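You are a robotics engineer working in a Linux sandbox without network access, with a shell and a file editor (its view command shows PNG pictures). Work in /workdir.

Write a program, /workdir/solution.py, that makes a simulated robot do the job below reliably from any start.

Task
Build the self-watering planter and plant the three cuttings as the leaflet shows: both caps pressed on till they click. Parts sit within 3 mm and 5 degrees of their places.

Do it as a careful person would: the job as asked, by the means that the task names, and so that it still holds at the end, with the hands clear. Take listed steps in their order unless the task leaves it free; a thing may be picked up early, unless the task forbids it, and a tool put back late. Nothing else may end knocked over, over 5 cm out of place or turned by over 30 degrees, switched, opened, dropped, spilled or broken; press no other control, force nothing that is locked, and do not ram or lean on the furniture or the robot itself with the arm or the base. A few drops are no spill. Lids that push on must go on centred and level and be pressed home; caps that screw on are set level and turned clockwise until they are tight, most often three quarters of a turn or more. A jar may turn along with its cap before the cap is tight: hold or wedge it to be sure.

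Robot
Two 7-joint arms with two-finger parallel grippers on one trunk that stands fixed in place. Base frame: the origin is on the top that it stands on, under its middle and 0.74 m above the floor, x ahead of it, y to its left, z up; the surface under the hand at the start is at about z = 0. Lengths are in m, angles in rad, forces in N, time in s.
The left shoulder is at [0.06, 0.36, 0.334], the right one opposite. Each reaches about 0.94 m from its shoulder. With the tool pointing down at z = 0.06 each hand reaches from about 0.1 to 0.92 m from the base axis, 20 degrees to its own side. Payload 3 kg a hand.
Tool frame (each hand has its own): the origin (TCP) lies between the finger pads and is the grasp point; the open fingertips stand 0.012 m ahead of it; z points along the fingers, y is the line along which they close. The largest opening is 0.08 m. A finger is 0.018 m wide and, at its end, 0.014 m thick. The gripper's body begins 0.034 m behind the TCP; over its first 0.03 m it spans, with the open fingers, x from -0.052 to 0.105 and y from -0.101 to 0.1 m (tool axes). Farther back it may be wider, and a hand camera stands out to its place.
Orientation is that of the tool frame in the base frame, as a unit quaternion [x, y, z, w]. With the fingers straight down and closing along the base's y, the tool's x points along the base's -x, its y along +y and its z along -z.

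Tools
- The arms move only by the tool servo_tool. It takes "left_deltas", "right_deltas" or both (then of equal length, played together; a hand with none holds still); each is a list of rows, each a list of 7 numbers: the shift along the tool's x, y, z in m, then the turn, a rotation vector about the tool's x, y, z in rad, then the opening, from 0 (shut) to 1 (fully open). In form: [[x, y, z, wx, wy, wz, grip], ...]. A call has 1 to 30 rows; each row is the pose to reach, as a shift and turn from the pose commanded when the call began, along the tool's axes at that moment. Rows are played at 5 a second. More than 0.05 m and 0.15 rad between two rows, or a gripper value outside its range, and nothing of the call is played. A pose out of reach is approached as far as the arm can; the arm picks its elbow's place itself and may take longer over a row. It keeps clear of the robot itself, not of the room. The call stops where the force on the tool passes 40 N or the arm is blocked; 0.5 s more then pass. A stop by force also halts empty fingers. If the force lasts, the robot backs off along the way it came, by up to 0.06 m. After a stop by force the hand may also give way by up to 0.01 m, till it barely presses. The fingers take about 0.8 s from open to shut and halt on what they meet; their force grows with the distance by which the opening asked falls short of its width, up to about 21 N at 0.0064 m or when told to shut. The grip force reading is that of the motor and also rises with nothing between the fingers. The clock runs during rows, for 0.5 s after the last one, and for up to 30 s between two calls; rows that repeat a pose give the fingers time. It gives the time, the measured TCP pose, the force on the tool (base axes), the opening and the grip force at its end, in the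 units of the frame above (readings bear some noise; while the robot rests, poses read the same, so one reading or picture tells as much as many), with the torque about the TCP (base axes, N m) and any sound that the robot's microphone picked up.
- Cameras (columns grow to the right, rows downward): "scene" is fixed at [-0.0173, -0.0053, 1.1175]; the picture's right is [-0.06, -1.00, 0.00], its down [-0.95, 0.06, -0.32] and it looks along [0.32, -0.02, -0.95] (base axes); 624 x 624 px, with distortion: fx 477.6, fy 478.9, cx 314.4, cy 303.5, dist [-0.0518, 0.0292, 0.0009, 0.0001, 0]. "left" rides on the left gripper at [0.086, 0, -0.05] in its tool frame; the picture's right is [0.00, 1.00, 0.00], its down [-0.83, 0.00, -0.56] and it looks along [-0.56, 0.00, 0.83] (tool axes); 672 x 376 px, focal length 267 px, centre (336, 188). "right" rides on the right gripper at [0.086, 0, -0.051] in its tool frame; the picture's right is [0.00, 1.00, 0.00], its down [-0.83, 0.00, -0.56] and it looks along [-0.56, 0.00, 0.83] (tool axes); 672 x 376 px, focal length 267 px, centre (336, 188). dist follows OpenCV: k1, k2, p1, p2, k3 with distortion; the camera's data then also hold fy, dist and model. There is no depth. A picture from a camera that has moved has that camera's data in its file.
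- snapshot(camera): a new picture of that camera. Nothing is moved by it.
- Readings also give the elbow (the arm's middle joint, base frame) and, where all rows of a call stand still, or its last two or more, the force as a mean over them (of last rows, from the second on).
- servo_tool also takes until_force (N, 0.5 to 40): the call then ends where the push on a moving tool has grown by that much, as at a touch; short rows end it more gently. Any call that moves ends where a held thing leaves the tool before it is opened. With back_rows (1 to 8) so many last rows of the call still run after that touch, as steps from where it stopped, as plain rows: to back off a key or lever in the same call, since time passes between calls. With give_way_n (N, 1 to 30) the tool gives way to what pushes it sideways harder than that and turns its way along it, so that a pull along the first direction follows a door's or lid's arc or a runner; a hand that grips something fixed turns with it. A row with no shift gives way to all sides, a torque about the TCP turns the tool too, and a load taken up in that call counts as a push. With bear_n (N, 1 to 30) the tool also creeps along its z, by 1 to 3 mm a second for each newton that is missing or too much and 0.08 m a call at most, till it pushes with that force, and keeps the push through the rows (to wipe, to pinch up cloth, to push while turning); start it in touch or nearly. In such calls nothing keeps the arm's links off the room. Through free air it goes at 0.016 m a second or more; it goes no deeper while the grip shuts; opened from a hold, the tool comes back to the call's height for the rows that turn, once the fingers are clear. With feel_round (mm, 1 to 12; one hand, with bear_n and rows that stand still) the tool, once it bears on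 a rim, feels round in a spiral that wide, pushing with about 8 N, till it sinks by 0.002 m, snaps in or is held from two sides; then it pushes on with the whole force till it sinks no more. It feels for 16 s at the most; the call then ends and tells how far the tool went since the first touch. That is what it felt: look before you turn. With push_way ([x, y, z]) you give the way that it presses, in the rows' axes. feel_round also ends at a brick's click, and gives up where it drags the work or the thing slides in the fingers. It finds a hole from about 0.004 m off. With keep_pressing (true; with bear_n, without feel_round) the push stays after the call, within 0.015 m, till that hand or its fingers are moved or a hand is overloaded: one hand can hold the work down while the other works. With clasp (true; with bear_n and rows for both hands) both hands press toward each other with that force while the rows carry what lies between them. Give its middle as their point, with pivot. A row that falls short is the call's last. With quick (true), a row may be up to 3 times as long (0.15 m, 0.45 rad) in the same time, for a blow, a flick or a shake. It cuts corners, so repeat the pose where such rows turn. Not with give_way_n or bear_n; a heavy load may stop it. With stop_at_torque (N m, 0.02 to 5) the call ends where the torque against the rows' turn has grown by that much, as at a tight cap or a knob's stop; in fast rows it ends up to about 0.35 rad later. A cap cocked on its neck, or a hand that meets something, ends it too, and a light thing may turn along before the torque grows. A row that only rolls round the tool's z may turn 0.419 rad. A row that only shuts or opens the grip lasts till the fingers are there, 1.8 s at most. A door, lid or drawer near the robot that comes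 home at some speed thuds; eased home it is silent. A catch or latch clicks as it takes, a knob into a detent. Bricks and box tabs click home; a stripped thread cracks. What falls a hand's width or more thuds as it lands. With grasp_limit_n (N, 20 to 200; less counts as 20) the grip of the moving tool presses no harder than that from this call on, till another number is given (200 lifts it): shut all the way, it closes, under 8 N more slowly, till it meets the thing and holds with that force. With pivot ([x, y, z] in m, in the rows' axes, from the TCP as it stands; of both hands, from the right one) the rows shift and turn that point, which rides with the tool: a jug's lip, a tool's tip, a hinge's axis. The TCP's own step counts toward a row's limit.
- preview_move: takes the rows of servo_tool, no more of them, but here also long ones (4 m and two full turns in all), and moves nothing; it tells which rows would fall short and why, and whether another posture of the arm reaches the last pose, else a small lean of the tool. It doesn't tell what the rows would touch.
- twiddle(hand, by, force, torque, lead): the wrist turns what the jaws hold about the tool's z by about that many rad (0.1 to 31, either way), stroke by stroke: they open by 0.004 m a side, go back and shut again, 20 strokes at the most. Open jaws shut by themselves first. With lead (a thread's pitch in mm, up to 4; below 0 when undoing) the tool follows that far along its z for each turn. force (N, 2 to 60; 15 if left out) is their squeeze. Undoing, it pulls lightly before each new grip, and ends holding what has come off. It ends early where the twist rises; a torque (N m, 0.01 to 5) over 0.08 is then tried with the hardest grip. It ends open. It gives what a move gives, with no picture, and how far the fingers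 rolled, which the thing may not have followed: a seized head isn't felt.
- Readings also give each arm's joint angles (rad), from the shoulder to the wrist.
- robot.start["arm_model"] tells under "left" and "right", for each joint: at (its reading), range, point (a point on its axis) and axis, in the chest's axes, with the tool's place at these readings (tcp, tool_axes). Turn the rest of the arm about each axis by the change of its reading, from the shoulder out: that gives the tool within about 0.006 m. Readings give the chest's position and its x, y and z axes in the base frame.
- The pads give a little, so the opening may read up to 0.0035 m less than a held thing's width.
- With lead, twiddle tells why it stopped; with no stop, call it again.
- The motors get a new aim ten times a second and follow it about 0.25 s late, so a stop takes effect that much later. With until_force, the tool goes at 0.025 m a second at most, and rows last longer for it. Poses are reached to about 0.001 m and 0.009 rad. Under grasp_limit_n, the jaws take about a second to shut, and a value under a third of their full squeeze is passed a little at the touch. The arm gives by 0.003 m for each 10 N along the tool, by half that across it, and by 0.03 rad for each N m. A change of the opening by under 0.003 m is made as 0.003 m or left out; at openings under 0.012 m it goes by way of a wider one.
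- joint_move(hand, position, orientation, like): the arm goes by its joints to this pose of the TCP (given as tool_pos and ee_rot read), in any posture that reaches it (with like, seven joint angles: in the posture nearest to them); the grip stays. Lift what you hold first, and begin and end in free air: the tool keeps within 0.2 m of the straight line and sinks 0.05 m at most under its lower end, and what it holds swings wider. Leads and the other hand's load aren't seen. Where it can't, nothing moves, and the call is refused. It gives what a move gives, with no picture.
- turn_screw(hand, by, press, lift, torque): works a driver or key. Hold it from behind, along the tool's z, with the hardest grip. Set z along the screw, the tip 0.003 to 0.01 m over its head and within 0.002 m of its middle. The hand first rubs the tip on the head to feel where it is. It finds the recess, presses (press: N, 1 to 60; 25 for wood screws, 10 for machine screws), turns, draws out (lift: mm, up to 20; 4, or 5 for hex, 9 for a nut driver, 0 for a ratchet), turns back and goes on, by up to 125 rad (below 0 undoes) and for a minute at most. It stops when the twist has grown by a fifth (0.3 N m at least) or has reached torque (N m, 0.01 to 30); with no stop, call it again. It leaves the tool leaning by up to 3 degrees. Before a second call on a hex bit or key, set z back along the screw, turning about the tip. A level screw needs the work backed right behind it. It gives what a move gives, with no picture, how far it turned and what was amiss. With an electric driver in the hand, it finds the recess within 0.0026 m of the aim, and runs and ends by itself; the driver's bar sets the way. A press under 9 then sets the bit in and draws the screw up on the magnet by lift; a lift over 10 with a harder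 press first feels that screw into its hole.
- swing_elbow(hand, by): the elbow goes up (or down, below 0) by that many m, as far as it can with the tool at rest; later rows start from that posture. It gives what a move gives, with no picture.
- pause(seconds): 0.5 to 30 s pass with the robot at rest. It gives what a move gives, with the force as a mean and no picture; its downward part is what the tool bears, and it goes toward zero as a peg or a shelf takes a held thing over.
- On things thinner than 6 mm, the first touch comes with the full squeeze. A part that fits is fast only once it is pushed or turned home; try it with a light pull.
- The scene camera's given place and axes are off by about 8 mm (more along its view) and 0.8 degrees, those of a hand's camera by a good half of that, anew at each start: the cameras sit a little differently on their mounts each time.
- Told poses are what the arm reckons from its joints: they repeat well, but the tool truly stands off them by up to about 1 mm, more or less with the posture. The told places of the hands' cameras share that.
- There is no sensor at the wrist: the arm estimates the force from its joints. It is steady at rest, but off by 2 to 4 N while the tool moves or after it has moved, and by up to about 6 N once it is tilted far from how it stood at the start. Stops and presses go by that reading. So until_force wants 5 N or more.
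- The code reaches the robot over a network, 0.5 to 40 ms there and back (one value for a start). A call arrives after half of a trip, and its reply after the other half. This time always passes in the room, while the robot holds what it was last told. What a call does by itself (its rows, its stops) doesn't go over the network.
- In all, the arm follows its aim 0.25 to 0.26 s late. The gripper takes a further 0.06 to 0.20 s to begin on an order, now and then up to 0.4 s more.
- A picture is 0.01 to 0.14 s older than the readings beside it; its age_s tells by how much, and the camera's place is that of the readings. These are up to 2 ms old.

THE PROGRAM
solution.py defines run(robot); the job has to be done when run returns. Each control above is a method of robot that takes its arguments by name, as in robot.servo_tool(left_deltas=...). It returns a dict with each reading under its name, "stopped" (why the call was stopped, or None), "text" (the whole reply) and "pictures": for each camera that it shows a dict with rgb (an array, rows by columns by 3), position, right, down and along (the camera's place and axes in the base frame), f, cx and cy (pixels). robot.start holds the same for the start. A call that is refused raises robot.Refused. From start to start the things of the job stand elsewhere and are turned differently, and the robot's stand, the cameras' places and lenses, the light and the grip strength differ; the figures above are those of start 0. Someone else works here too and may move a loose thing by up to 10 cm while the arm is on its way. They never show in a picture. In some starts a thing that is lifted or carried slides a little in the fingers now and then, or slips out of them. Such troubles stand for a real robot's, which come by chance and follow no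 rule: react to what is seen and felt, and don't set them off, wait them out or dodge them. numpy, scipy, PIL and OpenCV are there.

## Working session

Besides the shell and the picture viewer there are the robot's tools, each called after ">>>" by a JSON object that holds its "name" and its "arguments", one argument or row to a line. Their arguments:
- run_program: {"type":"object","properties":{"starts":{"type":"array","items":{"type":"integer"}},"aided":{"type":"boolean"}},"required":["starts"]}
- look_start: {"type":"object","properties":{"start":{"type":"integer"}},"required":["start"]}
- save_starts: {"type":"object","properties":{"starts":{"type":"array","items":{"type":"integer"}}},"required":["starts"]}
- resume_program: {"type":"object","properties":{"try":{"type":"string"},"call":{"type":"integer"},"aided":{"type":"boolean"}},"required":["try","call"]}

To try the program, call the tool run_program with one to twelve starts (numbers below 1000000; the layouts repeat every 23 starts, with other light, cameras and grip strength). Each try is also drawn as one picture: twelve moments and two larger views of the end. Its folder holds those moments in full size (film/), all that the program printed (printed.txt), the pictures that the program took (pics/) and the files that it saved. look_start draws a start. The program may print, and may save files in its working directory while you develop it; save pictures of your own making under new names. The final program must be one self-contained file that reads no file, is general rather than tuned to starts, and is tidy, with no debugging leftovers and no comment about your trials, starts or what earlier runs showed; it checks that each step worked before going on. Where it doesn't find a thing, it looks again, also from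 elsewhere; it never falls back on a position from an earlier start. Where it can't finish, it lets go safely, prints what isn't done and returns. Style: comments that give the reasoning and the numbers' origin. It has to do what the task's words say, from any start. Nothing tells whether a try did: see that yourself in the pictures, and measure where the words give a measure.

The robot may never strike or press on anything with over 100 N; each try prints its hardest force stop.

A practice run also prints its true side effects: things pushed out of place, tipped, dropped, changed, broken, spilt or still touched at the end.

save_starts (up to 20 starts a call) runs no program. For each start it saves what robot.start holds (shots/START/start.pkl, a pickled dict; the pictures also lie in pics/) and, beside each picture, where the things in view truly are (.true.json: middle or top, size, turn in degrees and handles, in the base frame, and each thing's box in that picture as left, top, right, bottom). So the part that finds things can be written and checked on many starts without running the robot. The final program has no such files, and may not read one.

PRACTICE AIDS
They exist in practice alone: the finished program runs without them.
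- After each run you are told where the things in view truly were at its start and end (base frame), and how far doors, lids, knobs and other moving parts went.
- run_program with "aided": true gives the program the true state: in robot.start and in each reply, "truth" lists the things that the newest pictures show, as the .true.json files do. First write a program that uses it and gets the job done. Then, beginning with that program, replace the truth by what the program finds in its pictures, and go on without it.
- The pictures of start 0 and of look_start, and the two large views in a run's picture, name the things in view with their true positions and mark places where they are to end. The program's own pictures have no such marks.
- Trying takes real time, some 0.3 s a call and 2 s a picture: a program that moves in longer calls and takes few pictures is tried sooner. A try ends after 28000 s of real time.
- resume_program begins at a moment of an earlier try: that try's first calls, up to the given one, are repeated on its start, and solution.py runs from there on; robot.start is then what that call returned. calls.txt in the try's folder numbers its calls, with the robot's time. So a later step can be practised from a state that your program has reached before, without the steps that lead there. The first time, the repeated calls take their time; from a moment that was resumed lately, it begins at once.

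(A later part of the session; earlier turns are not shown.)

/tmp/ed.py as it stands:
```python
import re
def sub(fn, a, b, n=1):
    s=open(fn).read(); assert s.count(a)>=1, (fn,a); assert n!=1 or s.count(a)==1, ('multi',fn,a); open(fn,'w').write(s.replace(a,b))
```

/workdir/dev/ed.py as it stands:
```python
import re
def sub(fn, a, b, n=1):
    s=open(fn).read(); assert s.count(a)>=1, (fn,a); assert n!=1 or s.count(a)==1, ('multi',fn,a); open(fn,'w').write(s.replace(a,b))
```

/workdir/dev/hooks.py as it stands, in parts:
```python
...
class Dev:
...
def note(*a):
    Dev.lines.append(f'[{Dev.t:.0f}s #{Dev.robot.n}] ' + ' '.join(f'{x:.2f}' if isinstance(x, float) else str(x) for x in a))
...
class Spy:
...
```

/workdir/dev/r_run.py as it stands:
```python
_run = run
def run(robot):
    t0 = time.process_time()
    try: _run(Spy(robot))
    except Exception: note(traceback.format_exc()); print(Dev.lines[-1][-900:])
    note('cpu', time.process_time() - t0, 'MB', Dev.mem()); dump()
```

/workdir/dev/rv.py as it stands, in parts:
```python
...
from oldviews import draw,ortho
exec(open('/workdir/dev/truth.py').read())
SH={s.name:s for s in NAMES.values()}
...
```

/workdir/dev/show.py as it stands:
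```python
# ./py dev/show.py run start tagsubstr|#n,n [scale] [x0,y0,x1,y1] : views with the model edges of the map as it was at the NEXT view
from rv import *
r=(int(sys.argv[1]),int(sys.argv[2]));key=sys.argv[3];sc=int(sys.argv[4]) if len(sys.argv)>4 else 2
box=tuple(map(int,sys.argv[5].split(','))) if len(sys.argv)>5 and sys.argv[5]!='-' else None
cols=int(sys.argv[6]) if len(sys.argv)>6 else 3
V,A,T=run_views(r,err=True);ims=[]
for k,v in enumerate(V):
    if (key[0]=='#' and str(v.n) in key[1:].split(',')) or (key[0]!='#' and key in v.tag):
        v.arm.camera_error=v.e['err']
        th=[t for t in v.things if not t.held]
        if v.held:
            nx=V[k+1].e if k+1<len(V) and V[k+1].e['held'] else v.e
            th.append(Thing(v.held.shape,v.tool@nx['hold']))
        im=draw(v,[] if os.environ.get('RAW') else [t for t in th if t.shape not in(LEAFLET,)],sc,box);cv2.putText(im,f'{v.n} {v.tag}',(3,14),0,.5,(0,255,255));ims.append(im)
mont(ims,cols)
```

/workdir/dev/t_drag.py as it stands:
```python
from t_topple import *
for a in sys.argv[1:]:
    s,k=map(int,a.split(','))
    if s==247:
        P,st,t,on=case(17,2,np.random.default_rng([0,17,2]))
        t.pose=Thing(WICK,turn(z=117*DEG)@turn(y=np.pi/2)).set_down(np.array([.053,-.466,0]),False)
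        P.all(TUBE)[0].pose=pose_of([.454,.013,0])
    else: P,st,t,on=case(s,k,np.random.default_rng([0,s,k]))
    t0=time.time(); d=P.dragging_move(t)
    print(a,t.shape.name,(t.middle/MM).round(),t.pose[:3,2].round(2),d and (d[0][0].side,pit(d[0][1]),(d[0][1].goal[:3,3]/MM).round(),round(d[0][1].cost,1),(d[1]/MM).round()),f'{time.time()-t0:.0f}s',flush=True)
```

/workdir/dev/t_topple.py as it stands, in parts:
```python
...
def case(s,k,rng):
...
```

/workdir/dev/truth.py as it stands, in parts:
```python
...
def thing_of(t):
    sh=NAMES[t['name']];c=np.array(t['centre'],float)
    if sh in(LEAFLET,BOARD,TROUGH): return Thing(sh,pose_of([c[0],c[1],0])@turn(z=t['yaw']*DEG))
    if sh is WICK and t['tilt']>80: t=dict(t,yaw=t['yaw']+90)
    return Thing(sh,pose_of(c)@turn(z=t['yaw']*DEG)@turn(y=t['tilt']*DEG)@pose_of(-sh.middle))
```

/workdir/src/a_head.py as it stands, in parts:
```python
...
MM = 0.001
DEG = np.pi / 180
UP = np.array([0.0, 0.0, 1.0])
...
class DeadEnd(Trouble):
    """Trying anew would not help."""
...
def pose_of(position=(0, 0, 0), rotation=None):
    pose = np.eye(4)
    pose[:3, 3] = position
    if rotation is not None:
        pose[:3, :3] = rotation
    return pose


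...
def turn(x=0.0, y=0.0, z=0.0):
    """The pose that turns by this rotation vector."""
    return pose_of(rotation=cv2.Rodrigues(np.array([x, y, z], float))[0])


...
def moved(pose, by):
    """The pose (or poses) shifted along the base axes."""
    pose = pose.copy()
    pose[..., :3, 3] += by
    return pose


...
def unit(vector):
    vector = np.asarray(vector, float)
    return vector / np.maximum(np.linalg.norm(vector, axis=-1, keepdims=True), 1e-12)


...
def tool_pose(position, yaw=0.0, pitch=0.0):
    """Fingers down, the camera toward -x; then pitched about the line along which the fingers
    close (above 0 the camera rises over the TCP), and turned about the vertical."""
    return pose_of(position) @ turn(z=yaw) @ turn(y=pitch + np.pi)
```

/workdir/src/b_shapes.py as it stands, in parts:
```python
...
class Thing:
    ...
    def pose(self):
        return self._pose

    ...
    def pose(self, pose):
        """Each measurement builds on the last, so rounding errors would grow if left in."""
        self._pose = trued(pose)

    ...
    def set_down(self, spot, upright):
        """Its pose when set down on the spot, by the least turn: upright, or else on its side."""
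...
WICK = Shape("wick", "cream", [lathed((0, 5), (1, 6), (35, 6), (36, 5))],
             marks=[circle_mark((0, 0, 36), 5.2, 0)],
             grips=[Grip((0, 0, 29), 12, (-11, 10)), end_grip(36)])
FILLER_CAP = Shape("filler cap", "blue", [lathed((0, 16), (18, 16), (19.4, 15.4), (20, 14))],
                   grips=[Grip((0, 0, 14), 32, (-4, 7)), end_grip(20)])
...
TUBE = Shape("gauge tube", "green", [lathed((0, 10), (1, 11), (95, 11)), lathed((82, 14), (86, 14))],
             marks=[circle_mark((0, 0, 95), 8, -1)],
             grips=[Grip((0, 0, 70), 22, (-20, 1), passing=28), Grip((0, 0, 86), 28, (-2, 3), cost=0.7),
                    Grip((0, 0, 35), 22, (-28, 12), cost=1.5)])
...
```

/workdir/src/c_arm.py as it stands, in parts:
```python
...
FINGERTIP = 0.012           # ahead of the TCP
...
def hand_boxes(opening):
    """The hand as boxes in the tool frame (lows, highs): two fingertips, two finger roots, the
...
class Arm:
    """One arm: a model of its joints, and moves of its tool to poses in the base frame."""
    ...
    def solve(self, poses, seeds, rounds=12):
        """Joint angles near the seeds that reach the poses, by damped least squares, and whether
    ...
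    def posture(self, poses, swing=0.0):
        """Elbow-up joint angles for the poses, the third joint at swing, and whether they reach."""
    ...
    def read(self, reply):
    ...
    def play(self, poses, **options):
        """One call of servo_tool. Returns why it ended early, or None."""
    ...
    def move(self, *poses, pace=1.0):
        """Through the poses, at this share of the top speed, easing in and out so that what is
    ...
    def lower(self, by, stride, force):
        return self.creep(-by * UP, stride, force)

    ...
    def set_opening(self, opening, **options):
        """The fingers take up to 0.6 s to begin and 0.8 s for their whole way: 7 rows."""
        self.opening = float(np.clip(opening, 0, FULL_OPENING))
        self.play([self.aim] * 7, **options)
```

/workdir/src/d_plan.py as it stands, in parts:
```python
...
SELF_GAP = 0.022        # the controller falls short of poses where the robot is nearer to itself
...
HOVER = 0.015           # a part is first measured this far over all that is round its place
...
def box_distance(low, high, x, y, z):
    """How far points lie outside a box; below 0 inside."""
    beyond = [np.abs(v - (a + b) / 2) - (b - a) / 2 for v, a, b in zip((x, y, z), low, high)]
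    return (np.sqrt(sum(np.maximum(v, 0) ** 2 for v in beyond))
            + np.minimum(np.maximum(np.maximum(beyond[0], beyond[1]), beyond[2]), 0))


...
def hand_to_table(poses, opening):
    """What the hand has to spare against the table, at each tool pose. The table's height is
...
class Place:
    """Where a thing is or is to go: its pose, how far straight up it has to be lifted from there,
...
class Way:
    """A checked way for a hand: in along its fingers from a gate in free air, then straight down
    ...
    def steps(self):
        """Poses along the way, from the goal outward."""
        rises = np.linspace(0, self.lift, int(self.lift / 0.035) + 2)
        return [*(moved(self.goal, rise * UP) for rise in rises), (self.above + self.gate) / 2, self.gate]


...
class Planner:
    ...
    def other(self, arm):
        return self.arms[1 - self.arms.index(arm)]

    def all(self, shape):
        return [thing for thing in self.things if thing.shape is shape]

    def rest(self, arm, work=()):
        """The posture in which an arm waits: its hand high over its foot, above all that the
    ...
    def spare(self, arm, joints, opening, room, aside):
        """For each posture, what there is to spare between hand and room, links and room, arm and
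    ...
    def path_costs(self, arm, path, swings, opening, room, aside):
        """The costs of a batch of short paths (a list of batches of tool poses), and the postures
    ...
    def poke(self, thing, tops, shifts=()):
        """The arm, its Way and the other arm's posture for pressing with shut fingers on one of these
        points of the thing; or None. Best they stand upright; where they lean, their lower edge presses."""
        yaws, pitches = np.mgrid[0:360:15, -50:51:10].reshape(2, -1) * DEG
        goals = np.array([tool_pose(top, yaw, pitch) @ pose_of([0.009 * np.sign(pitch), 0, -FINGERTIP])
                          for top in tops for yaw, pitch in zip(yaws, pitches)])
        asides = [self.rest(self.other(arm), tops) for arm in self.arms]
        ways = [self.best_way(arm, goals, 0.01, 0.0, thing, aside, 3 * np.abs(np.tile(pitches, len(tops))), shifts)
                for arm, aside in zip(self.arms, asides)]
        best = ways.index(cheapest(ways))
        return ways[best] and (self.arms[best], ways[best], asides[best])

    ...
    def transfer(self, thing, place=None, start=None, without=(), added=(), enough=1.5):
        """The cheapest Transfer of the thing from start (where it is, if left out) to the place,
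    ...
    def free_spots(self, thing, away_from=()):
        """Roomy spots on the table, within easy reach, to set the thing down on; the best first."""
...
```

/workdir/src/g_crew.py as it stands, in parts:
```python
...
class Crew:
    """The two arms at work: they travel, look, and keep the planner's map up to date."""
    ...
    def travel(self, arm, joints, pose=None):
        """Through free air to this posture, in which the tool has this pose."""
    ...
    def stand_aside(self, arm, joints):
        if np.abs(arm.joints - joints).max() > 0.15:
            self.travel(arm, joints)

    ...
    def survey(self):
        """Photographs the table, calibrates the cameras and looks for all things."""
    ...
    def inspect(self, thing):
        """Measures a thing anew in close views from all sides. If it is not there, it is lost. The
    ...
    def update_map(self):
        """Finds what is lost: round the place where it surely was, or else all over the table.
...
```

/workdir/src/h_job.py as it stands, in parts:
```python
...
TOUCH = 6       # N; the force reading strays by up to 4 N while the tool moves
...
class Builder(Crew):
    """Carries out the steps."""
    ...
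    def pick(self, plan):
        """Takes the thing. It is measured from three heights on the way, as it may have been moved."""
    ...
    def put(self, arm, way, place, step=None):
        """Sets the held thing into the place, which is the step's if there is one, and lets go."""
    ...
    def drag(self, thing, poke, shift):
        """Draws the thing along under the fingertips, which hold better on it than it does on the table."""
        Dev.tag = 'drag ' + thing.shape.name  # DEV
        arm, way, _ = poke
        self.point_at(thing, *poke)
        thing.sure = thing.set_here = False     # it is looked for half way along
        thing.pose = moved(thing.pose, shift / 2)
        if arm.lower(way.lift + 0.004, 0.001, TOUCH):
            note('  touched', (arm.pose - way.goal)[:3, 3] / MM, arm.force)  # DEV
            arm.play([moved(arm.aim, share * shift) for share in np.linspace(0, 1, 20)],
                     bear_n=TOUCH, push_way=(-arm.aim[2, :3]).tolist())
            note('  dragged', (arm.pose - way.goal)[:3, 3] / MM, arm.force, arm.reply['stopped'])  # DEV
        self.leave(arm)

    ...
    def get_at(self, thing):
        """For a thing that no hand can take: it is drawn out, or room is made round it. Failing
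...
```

```bash
cd /workdir && cat > dev/t_drag3.py <<'EOF'
from t_topple import *
P,st,t,on=case(17,2,np.random.default_rng([0,17,2]))
t.pose=Thing(WICK,turn(z=117*DEG)@turn(y=np.pi/2)).set_down(np.array([.053,-.466,0]),False)
P.all(TUBE)[0].pose=pose_of([.454,.013,0])
room=P.room([t]); arm=P.arms[1]; top=np.array([.0595,-.479,.012]); aside=P.rest(P.other(arm),[top])
print(arm.base)
for yaw in (240,255,270,285,300,60,90,120):
  for pitch in ((30,40,45,50,55,60) if yaw>180 else (-20,-30,-40,-50)):
    g=(tool_pose(top,yaw*DEG,pitch*DEG)@pose_of([.009*np.sign(pitch),0,-FINGERTIP]))[None]
    c,j=P.path_costs(arm,Way(g,.01).steps(),0.,0.,room,aside)
    jj,ok=arm.solve(g,j,rounds=8)
    lows,highs=hand_boxes(0.); loc=(P.guarded[:,:3]-g[0,:3,3])@g[0,:3,:3]
    per=[(box_distance(l,h,*loc.T)-P.guarded[:,3]-SELF_GAP).min()/MM for l,h in zip(lows,highs)]
    print(yaw,pitch,round(c[0],1),(P.spare(arm,jj,0.,room,aside)/MM).round(),'table',(hand_to_table(g,0.)/MM).round(),np.round(per))
EOF
OMP_NUM_THREADS=1 ./py dev/t_drag3.py; ls dev/*.py | tr '\n' ' '
```

```text
[ 0.06 -0.36  0.  ]
240 30 304.6 [[ 30. 129.  17.  32.]] table [99.] [ -7. -15.   6. -19. -35.  24. -54. -23.  37.]
240 40 329.6 [[ 30.  90. -28.  41.]] table [70.] [ -5. -14.   9. -15. -31.  28. -40.  -8.  48.]
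240 45 132.6 [[ 30.  78. -32.  48.]] table [52.] [ -5. -13.  11. -14. -30.  30. -32.   1.  50.]
240 50 127.3 [[ 30.  68. -28.  48.]] table [33.] [ -4. -12.  13. -12. -28.  32. -23.   9.  52.]
240 55 124.8 [[ 15.  57. -26.  48.]] table [15.] [ -3. -11.  15. -10. -26.  34. -14.  18.  54.]
240 60 126.4 [[ -4.  46. -24.  48.]] table [-4.] [ -2. -10.  17.  -9. -24.  35.  -5.  26.  56.]
255 30 304.9 [[ 30. 130.  12.  48.]] table [99.] [ -9. -14.   3. -15. -20.  32. -65. -27.  51.]
255 40 336.1 [[ 30.  89. -36.  48.]] table [70.] [ -7. -13.   7. -11. -12.  37. -45.  -8.  69.]
255 45 134.0 [[ 30.  78. -34.  48.]] table [52.] [ -6. -12.   9.  -8.  -9.  39. -34.   2.  73.]
255 50 123.3 [[ 30.  68. -23.  48.]] table [33.] [ -5. -12.  12.  -6.  -5.  41. -23.  11.  76.]
255 55 114.4 [[ 15.  57. -12.  48.]] table [15.] [ -4. -11.  14.  -4.  -2.  43. -12.  21.  79.]
255 60 118.2 [[ -4.  46. -10.  48.]] table [-4.] [ -3. -10.  16.  -2.   1.  45.  -2.  30.  82.]
270 30 304.8 [[ 30. 131.  13.  48.]] table [99.] [-10. -13.   0.  -9.   3.  39. -66. -28.  58.]
270 40 335.6 [[ 30.  89. -35.  48.]] table [70.] [ -8. -12.   5.  -5.  11.  45. -43.  -7.  76.]
270 45 131.8 [[ 30.  78. -32.  48.]] table [52.] [ -7. -11.   7.  -2.  15.  47. -32.   3.  85.]
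270 50 121.0 [[ 30.  68. -20.  48.]] table [33.] [ -6. -10.  10.   0.  19.  49. -20.  13.  93.]
270 55 11.2 [[15. 57. -9. 48.]] table [15.] [ -5.  -9.  12.   3.  23.  51.  -9.  23. 101.]
270 60 116.1 [[-4. 46. -8. 48.]] table [-4.] [ -3.  -8.  14.   5.  26.  53.   2.  33. 105.]
285 30 304.9 [[ 30. 130.  12.  48.]] table [99.] [-12. -11.  -3.  -3.   2.  41. -66. -28.  59.]
285 40 335.2 [[ 30.  89. -35.  48.]] table [70.] [-10.  -9.   2.   2.  11.  49. -44.  -8.  76.]
285 45 132.7 [[ 30.  78. -33.  48.]] table [52.] [ -9.  -8.   5.   4.  16.  52. -33.   3.  85.]
285 50 121.8 [[ 28.  68. -21.  48.]] table [33.] [ -7.  -7.   7.   7.  20.  55. -21.  13.  93.]
285 55 12.1 [[ 15.  57. -10.  48.]] table [15.] [ -6.  -6.   9.   9.  25.  57. -10.  22. 100.]
285 60 113.3 [[-4. 46. -5. 48.]] table [-4.] [ -5.  -4.  12.  11.  29.  58.   1.  32. 107.]
300 30 304.8 [[ 25. 128.  14.  32.]] table [99.] [-14.  -9.  -9.  -0.  -7.  36. -63. -26.  56.]
300 40 331.8 [[ 25.  90. -31.  41.]] table [70.] [-13.  -7.  -4.   4.   2.  43. -44.  -8.  73.]
300 45 134.2 [[ 25.  78. -34.  48.]] table [52.] [-12.  -6.  -2.   7.   7.  46. -34.   1.  81.]
300 50 123.8 [[ 25.  68. -24.  48.]] table [33.] [-10.  -5.   1.   9.  11.  49. -24.  11.  89.]
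300 55 115.0 [[ 15.  57. -13.  48.]] table [15.] [ -9.  -4.   3.  12.  16.  51. -13.  20.  96.]
300 60 116.5 [[-4. 46. -8. 48.]] table [-4.] [ -8.  -3.   5.  14.  20.  52.  -2.  29. 103.]
60 -20 312.8 [[ 30. 296.   7.   0.]] table [89.] [-16.  -8. -22.   2. -39. -31.  60.  37. -14.]
60 -30 305.2 [[ 30. 128.  39.  32.]] table [29.] [-15.  -7. -19.   6. -35. -23.  63.  46.   5.]
60 -40 354.6 [[-23.  90. -20.  41.]] table [-31.] [-14.  -5. -15.   9. -31. -12.  66.  51.  24.]
60 -50 226.7 [[-90.  68. -28.  48.]] table [-90.] [-12.  -4. -12.  13. -28.   1.  67.  55.  44.]
90 -20 353.1 [[ 30. 296. -49.  21.]] table [89.] [-14. -11. -14.  -4.  -7. -30.  80.  44. -23.]
90 -30 304.9 [[ 30. 131.  48.  48.]] table [29.] [-13. -10.  -9.   0.   3. -18.  83.  55.   2.]
90 -40 347.7 [[-26.  89.  -2.  48.]] table [-31.] [-12.  -8.  -5.   5.  11.  -5.  86.  65.  26.]
90 -50 219.8 [[-90.  68. -10.  48.]] table [-90.] [-10.  -6.   0.  10.  19.   9.  87.  71.  49.]
120 -20 366.2 [[ 30. 296. -56.   0.]] table [89.] [-10. -16.  -5. -13. -17. -33.  79.  40. -32.]
120 -30 305.4 [[ 25. 128.  43.  32.]] table [29.] [ -9. -14.  -0.  -9.  -7. -22.  83.  51.  -8.]
120 -40 339.6 [[-22.  90.   5.  41.]] table [-31.] [ -7. -13.   4.  -4.   2. -10.  85.  60.  16.]
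120 -50 220.8 [[-90.  68. -10.  48.]] table [-90.] [ -5. -10.   9.   1.  11.   4.  85.  68.  39.]
dev/base.py dev/closeup.py dev/colstat.py dev/crops.py dev/e1.py dev/e2.py dev/e3.py dev/e4.py dev/e5.py dev/ed.py dev/fit_leaf.py dev/fromrun.py dev/hooks.py dev/kin.py dev/layouts.py dev/leafvol.py dev/load.py dev/m1.py dev/m2.py dev/m3.py dev/m4.py dev/m5.py dev/m6.py dev/mont.py dev/mouthlib.py dev/mouthset.py dev/offjob.py dev/offline.py dev/oldviews.py dev/r_drop.py dev/r_fault.py dev/r_map.py dev/r_probe.py dev/r_probe2.py dev/r_rock.py dev/r_run.py dev/r_survey.py dev/resid.py dev/resid2.py dev/resid3.py dev/rv.py dev/shorts.py dev/show.py dev/slides.py dev/study.py dev/t1.py dev/t2.py dev/t_arch.py dev/t_cal.py dev/t_cal2.py dev/t_cal3.py dev/t_drag.py dev/t_drag2.py dev/t_drag3.py dev/t_drop.py dev/t_find.py dev/t_find0.py dev/t_fing.py dev/t_ghost.py dev/t_guide.py dev/t_mouth.py dev/t_mouth0.py dev/t_mouth2.py dev/t_survey.py dev/t_topple.py dev/trace.py dev/truth.py dev/vis0.py dev/why.py dev/why2.py 
```

```bash
cd /workdir && sed -i 's/np.mgrid\[0:360:15, -50:51:10\]/np.mgrid[0:360:15, -55:56:11]/' src/d_plan.py && ./build dev/r_run.py; export OMP_NUM_THREADS=1 OPENBLAS_NUM_THREADS=1; (timeout 550 ./py dev/t_drag.py 247,0 > /tmp/d1.txt 2>&1 &); timeout 550 ./py dev/t_drag.py 17,2; sleep 12; cat /tmp/d1.txt
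cat > dev/r_short.py <<'EOF'
# stop after the first few steps
_adv = Builder.advance
def advance(self, step):
    if self.steps.index(step) >= Dev.upto: raise DeadEnd('dev stop')
    _adv(self, step)
Builder.advance = advance
Dev.upto = 3
EOF
./build dev/r_short.py dev/r_run.py
```

```text
2702 solution.py
17,2 wick [  45. -474.    6.] [ 0.33  0.94 -0.  ] ('right', 55, array([  42., -490.,   26.]), np.float64(12.5), array([ -0., -50.,   0.])) 27s
247,0 wick [  53. -466.    6.] [-0.45  0.89  0.  ] ('right', 55, array([  59., -481.,   26.]), np.float64(16.5), array([ 19., -46.,   0.])) 30s
2709 solution.py
```

>>> {"name": "resume_program", "arguments": {
  "try": "040_start247",
  "call": 313,
  "aided": true
}}

```text
start 247: the program ran to its end; ended at 505 s after 0 calls; force stops 0; side effects: none; picture: runs/041_start247/film.png
truly, at the start (base frame, m): planter deck middle [0.478, 0.175, 0.018], turned 4.0 degrees; wick middle [0.495, -0.199, 0.018], turned -27.0 degrees; inner pot middle [0.138, 0.0, 0.02], turned -128.0 degrees; pothos cutting middle [0.537, -0.5, 0.06], turned 146.0 degrees; wick middle [0.528, -0.172, 0.018], turned 89.0 degrees; inner pot middle [0.42, -0.162, 0.02], turned -7.0 degrees; pothos cutting middle [0.327, -0.635, 0.06], turned 171.0 degrees; inner pot middle [0.11, -0.16, 0.02], turned -131.0 degrees; pothos cutting middle [0.485, -0.327, 0.06], turned 29.0 degrees; gauge float middle [0.235, -0.49, 0.058], turned -90.0 degrees; cane arch middle [0.415, -0.382, 0.092], turned -90.0 degrees; cane arch middle [0.415, -0.507, 0.092], turned -90.0 degrees; filler cap middle [0.409, 0.291, 0.01], turned 36.0 degrees; gauge cap middle [0.136, 0.168, 0.015], turned 60.0 degrees; leaflet middle [0.661,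 -0.176, 0.133], turned -89.0 degrees; parts board middle [0.33, -0.445, 0.015], turned -90.0 degrees
truly, at the end (base frame, m): planter deck middle [0.478, 0.175, 0.018], turned 4.0 degrees; wick middle [0.287, 0.015, 0.026], turned 119.0 degrees; inner pot middle [0.138, 0.0, 0.02], turned -128.0 degrees; pothos cutting middle [0.537, -0.5, 0.06], turned 146.0 degrees; wick middle [0.287, -0.076, 0.026], turned -101.0 degrees; inner pot middle [0.42, -0.162, 0.02], turned -7.0 degrees; pothos cutting middle [0.327, -0.635, 0.06], turned 171.0 degrees; wick middle [0.059, -0.504, 0.006], turned -167.0 degrees; inner pot middle [0.11, -0.16, 0.02], turned -131.0 degrees; pothos cutting middle [0.485, -0.327, 0.06], turned 29.0 degrees; gauge tube middle [0.454, 0.01, 0.048], turned -46.0 degrees; gauge float middle [0.235, -0.49, 0.058], turned -90.0 degrees; cane arch middle [0.415, -0.382, 0.092], turned -90.0 degrees; cane arch middle [0.415, -0.507, 0.092], turned -90.0 degrees; filler cap middle [0.409, 0.291, 0.01], turned 36.0 degrees; gauge cap middle [0.136, 0.168, 0.015], turned 60.0 degrees
[0s #0] Traceback (most recent call last):
  File "solution.py", line 2707, in run
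    try: _run(Spy(robot))
         ~~~~^^^^^^^^^^^^
  File "solution.py", line 2617, in run
    builder = Builder(robot)
  File "solution.py", line 2167, in __init__
    super().__init__(robot)
    ~~~~~~~~~~~~~~~~^^^^^^^
  File "solution.py", line 1867, in __init__
    self.arms = [Arm(robot, "left"), Arm(robot, "right")]
                 ~~~^^^^^^^^^^^^^^^
  File "solution.py", line 466, in __init__
    self.note_mount(robot.start["pictures"][side])
                    ~~~~~~~~~~~~~~~~~~~~~~~^^^^^^
KeyError: 'left'
```

```bash
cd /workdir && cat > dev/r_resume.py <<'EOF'
# a resumed start has no pictures
_run0 = run
def run(robot):
    st = dict(robot.start); st['pictures'] = dict(st.get('pictures') or {})
    for side in ('left', 'right'):
        if side not in st['pictures']: st['pictures'][side] = robot.snapshot(camera=side)['pictures'][side]
    robot.start = st
    _run0(robot)
EOF
cat > dev/r_dragtest.py <<'EOF'
# force drags on the lying wick: toward the foot, then let the program go on
_adv2 = Builder.advance; Dev.did = 0
def advance(self, step):
    lying = [t for t in self.planner.all(WICK) if not t.standing and not t.fitted]
    if lying and Dev.did < 2:
        Dev.did += 1; t = lying[0]
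        if Dev.did == 1:
            return self.get_at(t)
        shift = np.array([0.055, -0.47, 0.006]) - t.middle
        poke = self.planner.poke(t, [t.middle + 0.006 * UP - 0.01 * unit(shift)], [shift])
        note('forced', t.middle / MM, shift / MM, poke and poke[1].cost)
        if poke: return self.drag(t, poke, shift)
    _adv2(self, step)
Builder.advance = advance
EOF
./build dev/r_resume.py dev/r_short.py dev/r_dragtest.py dev/r_run.py
```

```text
2731 solution.py
```

>>> {"name": "resume_program", "arguments": {
  "try": "040_start247",
  "call": 313,
  "aided": true
}}

```text
start 247: the program ran to its end; ended at 1612 s after 676 calls; force stops 0; side effects: none; picture: runs/042_start247/film.png
truly, at the start (base frame, m): planter deck middle [0.478, 0.175, 0.018], turned 4.0 degrees; wick middle [0.495, -0.199, 0.018], turned -27.0 degrees; inner pot middle [0.138, 0.0, 0.02], turned -128.0 degrees; pothos cutting middle [0.537, -0.5, 0.06], turned 146.0 degrees; wick middle [0.528, -0.172, 0.018], turned 89.0 degrees; inner pot middle [0.42, -0.162, 0.02], turned -7.0 degrees; pothos cutting middle [0.327, -0.635, 0.06], turned 171.0 degrees; inner pot middle [0.11, -0.16, 0.02], turned -131.0 degrees; pothos cutting middle [0.485, -0.327, 0.06], turned 29.0 degrees; gauge float middle [0.235, -0.49, 0.058], turned -90.0 degrees; cane arch middle [0.415, -0.382, 0.092], turned -90.0 degrees; cane arch middle [0.415, -0.507, 0.092], turned -90.0 degrees; filler cap middle [0.409, 0.291, 0.01], turned 36.0 degrees; gauge cap middle [0.136, 0.168, 0.015], turned 60.0 degrees; leaflet middle [0.661, -0.176, 0.133], turned -89.0 degrees; parts board middle [0.33, -0.445, 0.015], turned -90.0 degrees
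truly, at the end (base frame, m): planter deck middle [0.478, 0.175, 0.018], turned 4.0 degrees; wick middle [0.287, 0.015, 0.026], turned 119.0 degrees; inner pot middle [0.138, 0.0, 0.02], turned -128.0 degrees; pothos cutting middle [0.537, -0.5, 0.06], turned 146.0 degrees; wick middle [0.287, -0.076, 0.026], turned -101.0 degrees; inner pot middle [0.42, -0.162, 0.02], turned -7.0 degrees; pothos cutting middle [0.327, -0.635, 0.06], turned 171.0 degrees; wick middle [0.288, -0.165, 0.026], turned -39.0 degrees; inner pot middle [0.11, -0.16, 0.02], turned -131.0 degrees; pothos cutting middle [0.485, -0.327, 0.06], turned 29.0 degrees; gauge tube middle [0.453, 0.01, 0.048], turned 70.0 degrees; gauge float middle [0.235, -0.49, 0.058], turned -90.0 degrees; cane arch middle [0.415, -0.382, 0.092], turned -90.0 degrees; cane arch middle [0.415, -0.507, 0.092], turned -90.0 degrees; filler cap middle [0.409, 0.291, 0.01], turned 36.0 degrees; gauge cap middle [0.136, 0.168, 0.015], turned 60.0 degrees
Trouble: dev stop.
Not done: deck, filler cap, pot, pot, pot, gauge tube, gauge float, gauge cap, cane arch, cane arch, cutting, cutting, cutting.
```

```bash
cd /workdir && d=$(ls -d runs/04*_start247 | tail -1); echo $d; grep "PLAN\|TROUBLE\|STOP\|SHORT\|inspect\|touched\|dragged\|forced\|fed\|Error" $d/log.txt | cut -c1-200
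```

```text
runs/042_start247
[793s #211] inspect cutting 5 [ 538. -502.   60.] 1.90/0.47@537,-501,60/0 [ 0.5 -1.8  0. ] tilt 0.0/0 yaw 145.3/146.0
[818s #230] inspect cutting 5 [ 483. -328.   60.] 1.87/0.45@483,-327,60/0 [-1.6 -0.9  0. ] tilt 0.0/0 yaw 29.2/29.0
[847s #254] inspect cutting 5 [ 328. -636.   60.] 1.77/0.41@328,-635,60/0 [ 1.7 -0.9  0. ] tilt 0.0/0 yaw 170.6/171.0
[869s #272] inspect wick 5 [  59. -503.    6.] 2.12/0.64@59,-503,6/90 2.10/0.64@59,-503,6/89 [-0.3 -0.1  1.4] tilt 94.8/90
[936s #318] inspect gauge cap 7 [136. 168.  15.] 1.82/0.44@136,167,15/90 1.18/0.44@135,166,15/91 [ 0.  -0.3  0.1] tilt 90.5/90
[936s #318] PLAN drag wick [  59.2 -503.3    6.1] [ 19.1 -46.2   0. ] right p55y-45 2.94
[990s #332]   touched [-0.8  0.6  0.1] [-0.7 -2.2  1.2]
[995s #333]   dragged [ 18.7 -45.6  -9.6] [-1.6  2.2  7. ] None
[1013s #350] inspect wick 5 [  59. -503.    6.] 2.25/0.68@59,-503,6/90 2.24/0.68@59,-503,6/89 [  9.1 -22.7   0.1] tilt 90.4/90
[1025s #362] inspect wick 4 [  60. -503.    6.] 2.03/0.60@59,-503,6/90 2.03/0.60@59,-503,6/89 [0.4 0.7 0.1] tilt 90.3/90
[1025s #362] forced [  59.7 -503.4    6.1] [-4.7 33.4 -0.1] 13.78
[1036s #368]   touched [-1.1 -0.4 -0.4] [-2.3 -0.4  2.7]
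[1041s #369]   dragged [-5.4 34.  -2.5] [-0.7  0.9  1.8] None
[1059s #386] inspect wick 5 [  59. -504.    6.] 2.09/0.66@59,-503,6/90 2.06/0.66@59,-503,6/89 [-2.1 17.1  0. ] tilt 90.3/90
[1059s #386] PLAN gauge tube right [453.9  10.2  47.5] g 0 p60y-62 p60y-98 8.01 [  31.6 -487.9    4. ]
[1165s #431]   fed True [-0.4  0.4  1.9] [ 1.8  0.1 -1.1]
[1204s #460] inspect gauge tube 5 [453.   9.  48.] 2.19/0.68@452,9,47/0 1.96/0.56@452,9,47/0 [ 0.5 -1.2 -0.5] tilt 0.0/0
[1233s #482] inspect wick 5 [  99. -508.    6.] 2.21/0.65@99,-508,6/90 2.16/0.65@99,-508,6/89 [  6.2 -24.1   0.3] tilt 91.0/90
[1254s #500] inspect wick 5 [  99. -508.    6.] 2.21/0.68@99,-507,6/90 2.18/0.68@99,-508,5/90 [ 0.5 -0.   0.2] tilt 90.8/90
[1254s #500] PLAN gauge tube right [452.6   9.4  47.5] g 0 p55y-71 p55y-93 3.41 [  76.3 -508.     4. ]
[1352s #544]   fed True [0.6 0.2 1. ] [-1.5  0.   2.4]
[1389s #573] inspect gauge tube 5 [453.  10.  48.] 2.23/0.69@453,9,47/0 1.98/0.57@453,9,47/0 [ 0.3  0.5 -0.5] tilt 0.0/0
[1440s #603] inspect wick 5 [ 154. -506.    6.] 2.28/0.68@154,-505,5/90 2.27/0.68@154,-505,6/89 [-0.6 -1.9  0. ] tilt 90.2/90
[1440s #603] PLAN wick right [ 154.  -505.8    6. ] g 0 p43y-88 p43y-87 9.06 [534. 332.   6.]
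[1509s #630]   fed True [-0.2  0.5 -0.4] [-0.7 -1.   1.9]
[1516s #635] PLAN wick left [533.6 350.9   6. ] g 0 p49y93 p-41y-149 5.96 True
[1595s #666]   fed True [ 0.1 -0.2 -0.5] [-2.2  0.7  3. ]
[1603s #671] TROUBLE dev stop
```

```bash
cd /workdir && ./py - <<'EOF'
import sys; sys.path.insert(0,'dev')
import pickle,numpy as np
np.set_printoptions(suppress=True,precision=1,linewidth=170)
d=pickle.load(open('runs/042_start247/dev.pkl','rb'))
for c in d['calls']:
    if 328<=c[0]<=336 or 363<=c[0]<=371: print(c[0],c[1],{k:v for k,v in c[2].items() if k in('until_force','bear_n','push_way','camera')},c[3][4], None if c[3][5] is None else np.array(c[3][5])*1000)
EOF
./py dev/show.py 42 247 'drag' 1.0 2>&1 | tail -2
```

```text
328 joint_move {} [-0.5, -0.5, 1.2] [  91.4 -548.3   64.4]
329 servo_tool {} [0.3, -1.6, 0.6] [  91.3 -548.    64.5]
330 snapshot {'camera': 'right'} None None
331 servo_tool {} [-1.0, -0.5, 1.5] [  61.7 -518.6   35.6]
332 servo_tool {'until_force': 6} [-0.7, -2.2, 1.2] [  61.7 -518.5   25.8]
333 servo_tool {'bear_n': 6, 'push_way': [-0.8184939803663638, -0.008167000034037475, 0.5744570516709413]} [-1.6, 2.2, 7.0] [  81.2 -564.7   16.1]
334 servo_tool {} [0.1, -1.6, 0.3] [  81.5 -565.5   35. ]
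335 servo_tool {} [-0.9, -1.3, 0.8] [  91.7 -548.9   63.7]
336 joint_move {} [-1.2, 0.5, 3.0] [   8.9 -614.2   29.6]
363 servo_tool {} [-1.6, 0.4, 2.3] [ 118.1 -558.5   33. ]
364 joint_move {} [-0.8, 0.5, 3.2] [  60.9 -559.3   65.3]
365 servo_tool {} [-0.9, 0.5, 3.3] [  61.1 -559.2   65.2]
366 snapshot {'camera': 'right'} None None
367 servo_tool {} [-0.6, 0.0, 2.6] [  60.5 -518.1   36.5]
368 servo_tool {'until_force': 6} [-2.3, -0.4, 2.7] [  60.  -518.4   26. ]
369 servo_tool {'bear_n': 6, 'push_way': [-0.8192994093875661, -0.0013587187622250974, 0.5733643097198419]} [-0.7, 0.9, 1.8] [  55.7 -484.    23.9]
370 servo_tool {} [-0.7, 0.6, 0.6] [  55.8 -484.1   36.3]
371 servo_tool {} [-0.5, 1.1, 2.0] [  61.7 -559.3   65.2]
                                                             ~~~^^^^^^^^^^^^^
ValueError: invalid literal for int() with base 10: '1.0'
```

View /tmp/a.png

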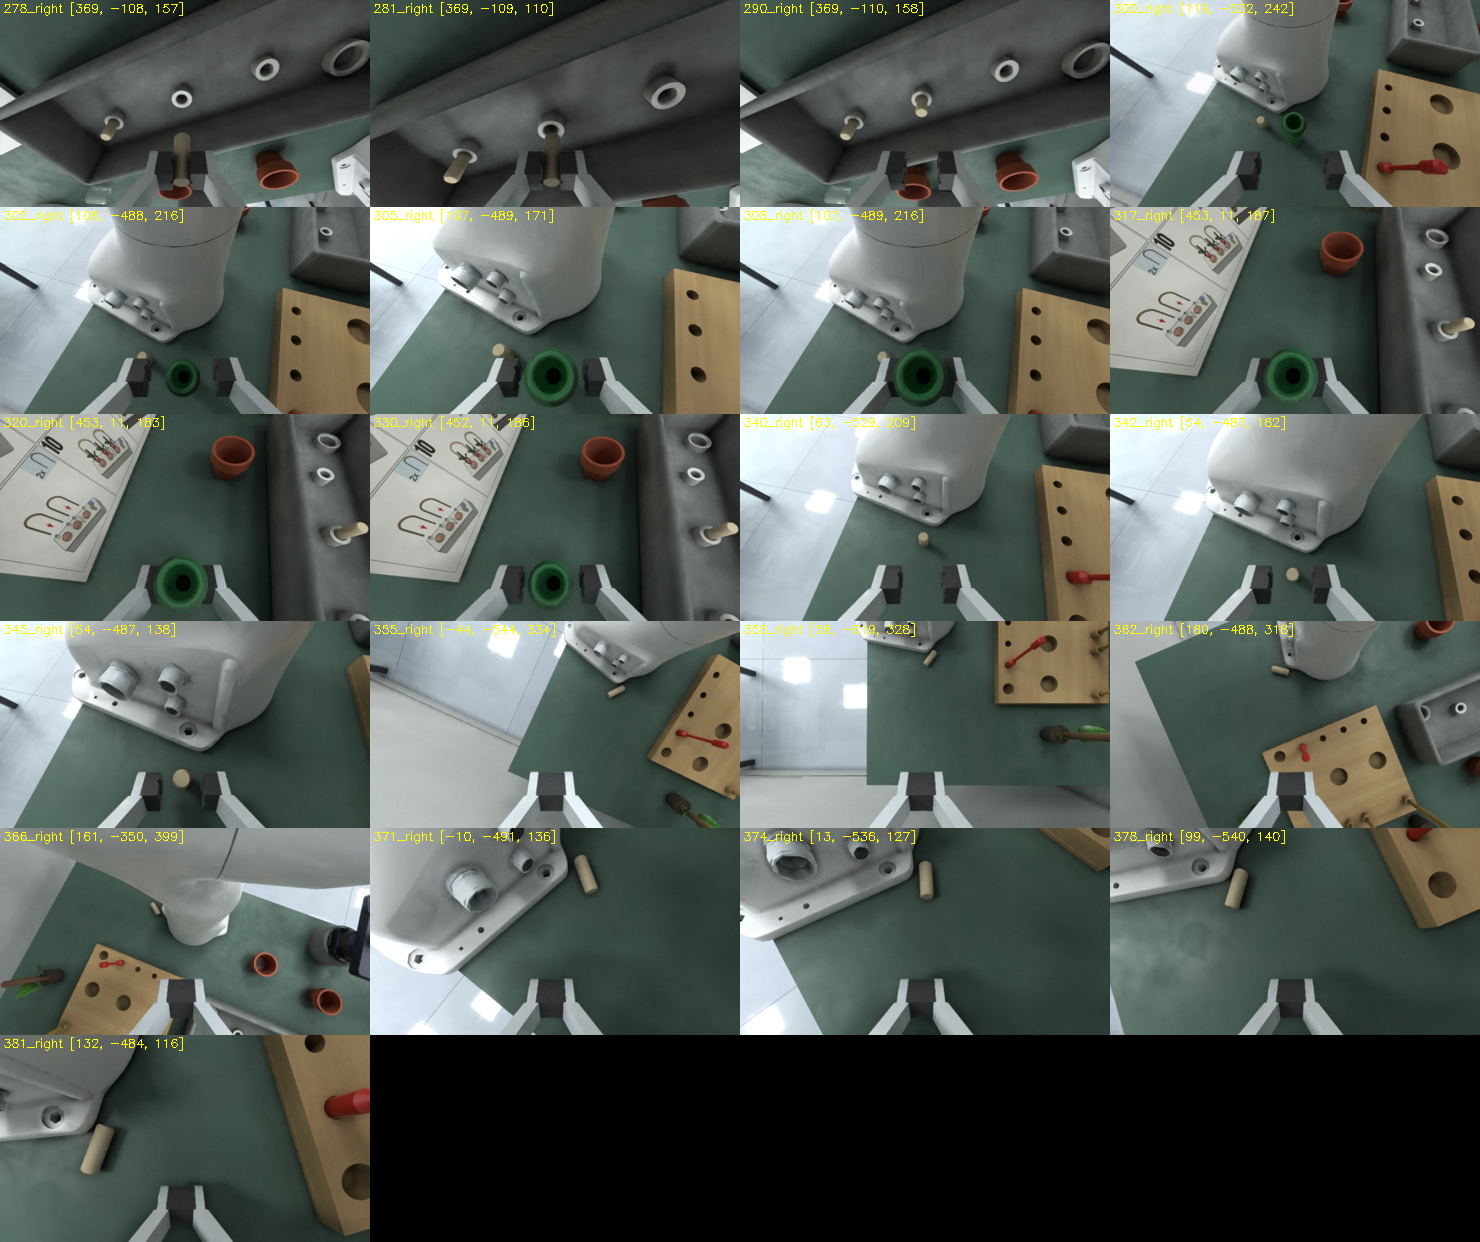

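```bash
cd /workdir && awk '$2>1505 && $2<1535' runs/042_start247/calls.txt | tr '\n' ';'; cat > dev/r_fric.py <<'EOF'
def run(robot):
    robot = Spy(robot)
    arm = Arm(robot, 'left')
    def wick():
        robot.snapshot(camera='left')
        w = [t for t in Dev.last['truth'] if t['name'] == 'wick' and t['centre'][1] > .2]
        return thing_of(w[0]) if w else None
    arm.opening = arm.width
    arm.move(moved(arm.aim, .12 * UP), pace=.5); arm.set_opening(0)
    t = None
    for pitch, rel, force in ((0, 0, 6), (0, 90, 6), (45, 0, 6), (45, 180, 6), (45, 90, 6), (0, 0, 15), (45, 0, 15)):
        if t is None:
            arm.move(tool_pose([.55, .35, .2], 0, 20 * DEG), pace=.7); t = wick()
        ax = t.pose[:3, 2]; a = np.arctan2(ax[1], ax[0]); a = (a + np.pi / 2) % np.pi - np.pi / 2
        goal = tool_pose(t.middle + .006 * UP, a, pitch * DEG) @ pose_of([0.009 * np.sign(pitch), 0, -FINGERTIP])
        arm.move(moved(goal, .06 * UP), pace=.7); arm.move(moved(goal, .008 * UP), pace=.3)
        hit = arm.lower(.012, .001, 6); z0 = (arm.pose - goal)[2, 3]
        shift = .025 * np.array([np.cos(a + rel * DEG + np.pi), np.sin(a + rel * DEG + np.pi), 0])
        arm.play([arm.aim] * 4 + [moved(arm.aim, s * shift) for s in np.linspace(0, 1, 12)], bear_n=force, push_way=(-arm.aim[2, :3]).tolist())
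        z1, f = (arm.pose - goal)[2, 3], arm.force
        arm.move(moved(arm.aim, .07 * UP), pace=.4); n = wick()
        print(pitch, rel, force, hit, round(z0 / MM, 1), round(z1 / MM, 1), f, 'shift', shift / MM, 'moved', n and (n.middle - t.middle) / MM)
        t = n
EOF
./build dev/r_fric.py dev/r_resume.py
```

```text
941 1505.4 s servo_tool;942 1507.1 s servo_tool;943 1508.9 s servo_tool;944 1511.1 s servo_tool;945 1513.0 s servo_tool;946 1514.3 s servo_tool;947 1514.4 s snapshot;948 1515.9 s servo_tool;2727 solution.py
```

>>> {"name": "resume_program", "arguments": {
  "try": "042_start247",
  "call": 948,
  "aided": true
}}

```text
start 247: the program crashed; ended at 1520 s after 3 calls; force stops 0; side effects: none; picture: runs/043_start247/film.png
truly, at the start (base frame, m): planter deck middle [0.478, 0.175, 0.018], turned 4.0 degrees; wick middle [0.495, -0.199, 0.018], turned -27.0 degrees; inner pot middle [0.138, 0.0, 0.02], turned -128.0 degrees; pothos cutting middle [0.537, -0.5, 0.06], turned 146.0 degrees; wick middle [0.528, -0.172, 0.018], turned 89.0 degrees; inner pot middle [0.42, -0.162, 0.02], turned -7.0 degrees; pothos cutting middle [0.327, -0.635, 0.06], turned 171.0 degrees; inner pot middle [0.11, -0.16, 0.02], turned -131.0 degrees; pothos cutting middle [0.485, -0.327, 0.06], turned 29.0 degrees; gauge float middle [0.235, -0.49, 0.058], turned -90.0 degrees; cane arch middle [0.415, -0.382, 0.092], turned -90.0 degrees; cane arch middle [0.415, -0.507, 0.092], turned -90.0 degrees; filler cap middle [0.409, 0.291, 0.01], turned 36.0 degrees; gauge cap middle [0.136, 0.168, 0.015], turned 60.0 degrees; leaflet middle [0.661, -0.176, 0.133], turned -89.0 degrees; parts board middle [0.33, -0.445, 0.015], turned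 -90.0 degrees
truly, at the end (base frame, m): planter deck middle [0.478, 0.175, 0.018], turned 4.0 degrees; wick middle [0.287, 0.015, 0.026], turned 119.0 degrees; inner pot middle [0.138, 0.0, 0.02], turned -128.0 degrees; pothos cutting middle [0.537, -0.5, 0.06], turned 146.0 degrees; wick middle [0.287, -0.076, 0.026], turned -101.0 degrees; pothos cutting middle [0.327, -0.635, 0.06], turned 171.0 degrees; wick middle [0.53, 0.344, 0.006], turned -177.0 degrees; inner pot middle [0.11, -0.16, 0.02], turned -131.0 degrees; pothos cutting middle [0.485, -0.327, 0.06], turned 29.0 degrees; gauge float middle [0.235, -0.49, 0.058], turned -90.0 degrees; cane arch middle [0.415, -0.382, 0.092], turned -90.0 degrees; cane arch middle [0.415, -0.507, 0.092], turned -90.0 degrees; filler cap middle [0.409, 0.291, 0.01], turned 36.0 degrees; gauge cap middle [0.136, 0.168, 0.015], turned 60.0 degrees
Traceback (most recent call last):
  File "solution.py", line 2727, in run
    _run0(robot)
    ~~~~~^^^^^^^
  File "solution.py", line 2705, in run
    arm.move(moved(arm.aim, .12 * UP), pace=.5); arm.set_opening(0)
    ~~~~~~~~^^^^^^^^^^^^^^^^^^^^^^^^^^^^^^^^^^^
  File "solution.py", line 596, in move
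    self.heed(self.play([between(knots[k], knots[k + 1], place - k) for k, place in zip(whole, places)]))
              ~~~~~~~~~^^^^^^^^^^^^^^^^^^^^^^^^^^^^^^^^^^^^^^^^^^^^^^^^^^^^^^^^^^^^^^^^^^^^^^^^^^^^^^^^^
  File "solution.py", line 567, in play
    self.read(self.robot.servo_tool(**self.rows(poses), **options))
              ~~~~~~~~~~~~~~~~~~~~~^^^^^^^^^^^^^^^^^^^^^^^^^^^^^^^
  File "solution.py", line 2652, in call
    try: o = getattr(s.r, name)(**k)
             ~~~~~~~~~~~~~~~~~~^^^^^
Refused: 1.00125 is not a number from 0 to 1
```

```bash
cd /workdir && ./py - <<'EOF'
s=open('dev/r_fric.py').read()
s=s.replace("    arm = Arm(robot, 'left')\n","    c = Crew(robot); arm, right = c.arms; c.planner.fence = np.array([[-.45, -.9], [.8, .75]])\n")
s=s.replace("    arm.opening = arm.width\n    arm.move(moved(arm.aim, .12 * UP), pace=.5); arm.set_opening(0)\n",
"    right.move(moved(right.aim, [-.05, -.1, .25]), pace=.5); c.stand_aside(right, c.planner.rest(right)); arm.set_opening(0)\n    p = tool_pose([.5, .35, .3], 0, 0); c.travel(arm, arm.posture(p)[0][0], p)\n")
open('dev/r_fric.py','w').write(s)
EOF
./build dev/r_fric.py dev/r_resume.py
```

```text
2727 solution.py
```

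>>> {"name": "resume_program", "arguments": {
  "try": "042_start247",
  "call": 948,
  "aided": true
}}

```text
start 247: the program ran to its end; ended at 1623 s after 53 calls; force stops 0; side effects: none; picture: runs/044_start247/film.png
truly, at the start (base frame, m): planter deck middle [0.478, 0.175, 0.018], turned 4.0 degrees; wick middle [0.495, -0.199, 0.018], turned -27.0 degrees; inner pot middle [0.138, 0.0, 0.02], turned -128.0 degrees; pothos cutting middle [0.537, -0.5, 0.06], turned 146.0 degrees; wick middle [0.528, -0.172, 0.018], turned 89.0 degrees; inner pot middle [0.42, -0.162, 0.02], turned -7.0 degrees; pothos cutting middle [0.327, -0.635, 0.06], turned 171.0 degrees; inner pot middle [0.11, -0.16, 0.02], turned -131.0 degrees; pothos cutting middle [0.485, -0.327, 0.06], turned 29.0 degrees; gauge float middle [0.235, -0.49, 0.058], turned -90.0 degrees; cane arch middle [0.415, -0.382, 0.092], turned -90.0 degrees; cane arch middle [0.415, -0.507, 0.092], turned -90.0 degrees; filler cap middle [0.409, 0.291, 0.01], turned 36.0 degrees; gauge cap middle [0.136, 0.168, 0.015], turned 60.0 degrees; leaflet middle [0.661, -0.176, 0.133], turned -89.0 degrees; parts board middle [0.33, -0.445, 0.015], turned -90.0 degrees
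truly, at the end (base frame, m): planter deck middle [0.478, 0.175, 0.018], turned 4.0 degrees; wick middle [0.287, 0.015, 0.026], turned 119.0 degrees; inner pot middle [0.138, 0.0, 0.02], turned -128.0 degrees; pothos cutting middle [0.537, -0.5, 0.06], turned 146.0 degrees; wick middle [0.287, -0.076, 0.026], turned -101.0 degrees; inner pot middle [0.42, -0.162, 0.02], turned -7.0 degrees; pothos cutting middle [0.327, -0.635, 0.06], turned 171.0 degrees; wick middle [0.501, 0.411, 0.006], turned 4.0 degrees; inner pot middle [0.11, -0.16, 0.02], turned -131.0 degrees; pothos cutting middle [0.485, -0.327, 0.06], turned 29.0 degrees; gauge tube middle [0.453, 0.011, 0.048], turned 71.0 degrees; gauge float middle [0.235, -0.49, 0.058], turned -90.0 degrees; cane arch middle [0.415, -0.382, 0.092], turned -90.0 degrees; cane arch middle [0.415, -0.507, 0.092], turned -90.0 degrees; filler cap middle [0.409, 0.291, 0.01], turned 36.0 degrees; gauge cap middle [0.136, 0.168, 0.015], turned 60.0 degrees
0 0 6 True -0.1 -0.2 [-2.  -4.   5.5] shift [-1.3 25.   0. ] moved [-1. 23.  0.]
0 90 6 True -0.3 -0.3 [ 0.5 -2.4  5.7] shift [-25.   -1.3   0. ] moved [-13.   0.   0.]
45 0 6 True -0.3 -0.6 [-3.9 -5.2  6.3] shift [-1.3 25.   0. ] moved [ 0. 22.  0.]
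45 180 6 True -0.4 -0.6 [-4.3  3.3  4.8] shift [  1.3 -25.    0. ] moved [  1. -22.   0.]
45 90 6 True -0.2 -0.6 [-3.1  0.1  5.9] shift [-25.   -1.3   0. ] moved [-12.  -1.   0.]
0 0 15 True -0.2 -0.6 [ -0.6 -11.6  15.7] shift [-1.3 25.   0. ] moved [-2. 23. -0.]
45 0 15 True -0.4 -0.6 [ -3.7 -11.9  16.1] shift [-1.7 24.9  0. ] moved [-2. 22.  0.]
```

```bash
cd /workdir && cat > /tmp/x.py <<'EOF'
import sys; sys.path.insert(0,'/workdir/dev')
from ed import sub
H='/workdir/src/h_job.py'
sub(H,'''            arm.play([moved(arm.aim, share * shift) for share in np.linspace(0, 1, 20)],
                     bear_n=TOUCH, push_way=(-arm.aim[2, :3]).tolist())
''','''            shares = np.r_[np.zeros(6), np.linspace(0, 1, 20)]      # the push takes a second to build up
            arm.play([moved(arm.aim, share * shift) for share in shares],
                     bear_n=TOUCH, push_way=(-arm.aim[2, :3]).tolist())
''')
EOF
./py /tmp/x.py; cat > dev/r_cap.py <<'EOF'
# lay the filler cap on its side, then on its head; look at it each time
def build(self):
    self.survey(); self.update_map()
    cap = self.planner.all(FILLER_CAP)[0]
    def looks(tag):
        keep = cap.pose
        for k in range(2):
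            cap.set_here = False; cap.pose = keep; self.inspect(cap); note('LOOK', tag, cap.lost, np.round(cap.pose[:3, 2] @ keep[:3, 2], 2))
        cap.pose, cap.lost, cap.sure = keep, False, True
    looks('up')
    for tag in ('side', 'head'):
        for spot in self.planner.free_spots(cap):
            pose = cap.set_down(spot, False) if tag == 'side' else pose_of(spot + .02 * UP) @ turn(x=np.pi)
            plan = self.planner.transfer(cap, Place(pose, HOVER, 0, spot=True))
            if plan: break
        self.pick(plan); self.put(plan.arm, plan.put, plan.place); looks(tag)
Builder.build = build
EOF
./build dev/r_cap.py dev/r_run.py
```

```text
2720 solution.py
```

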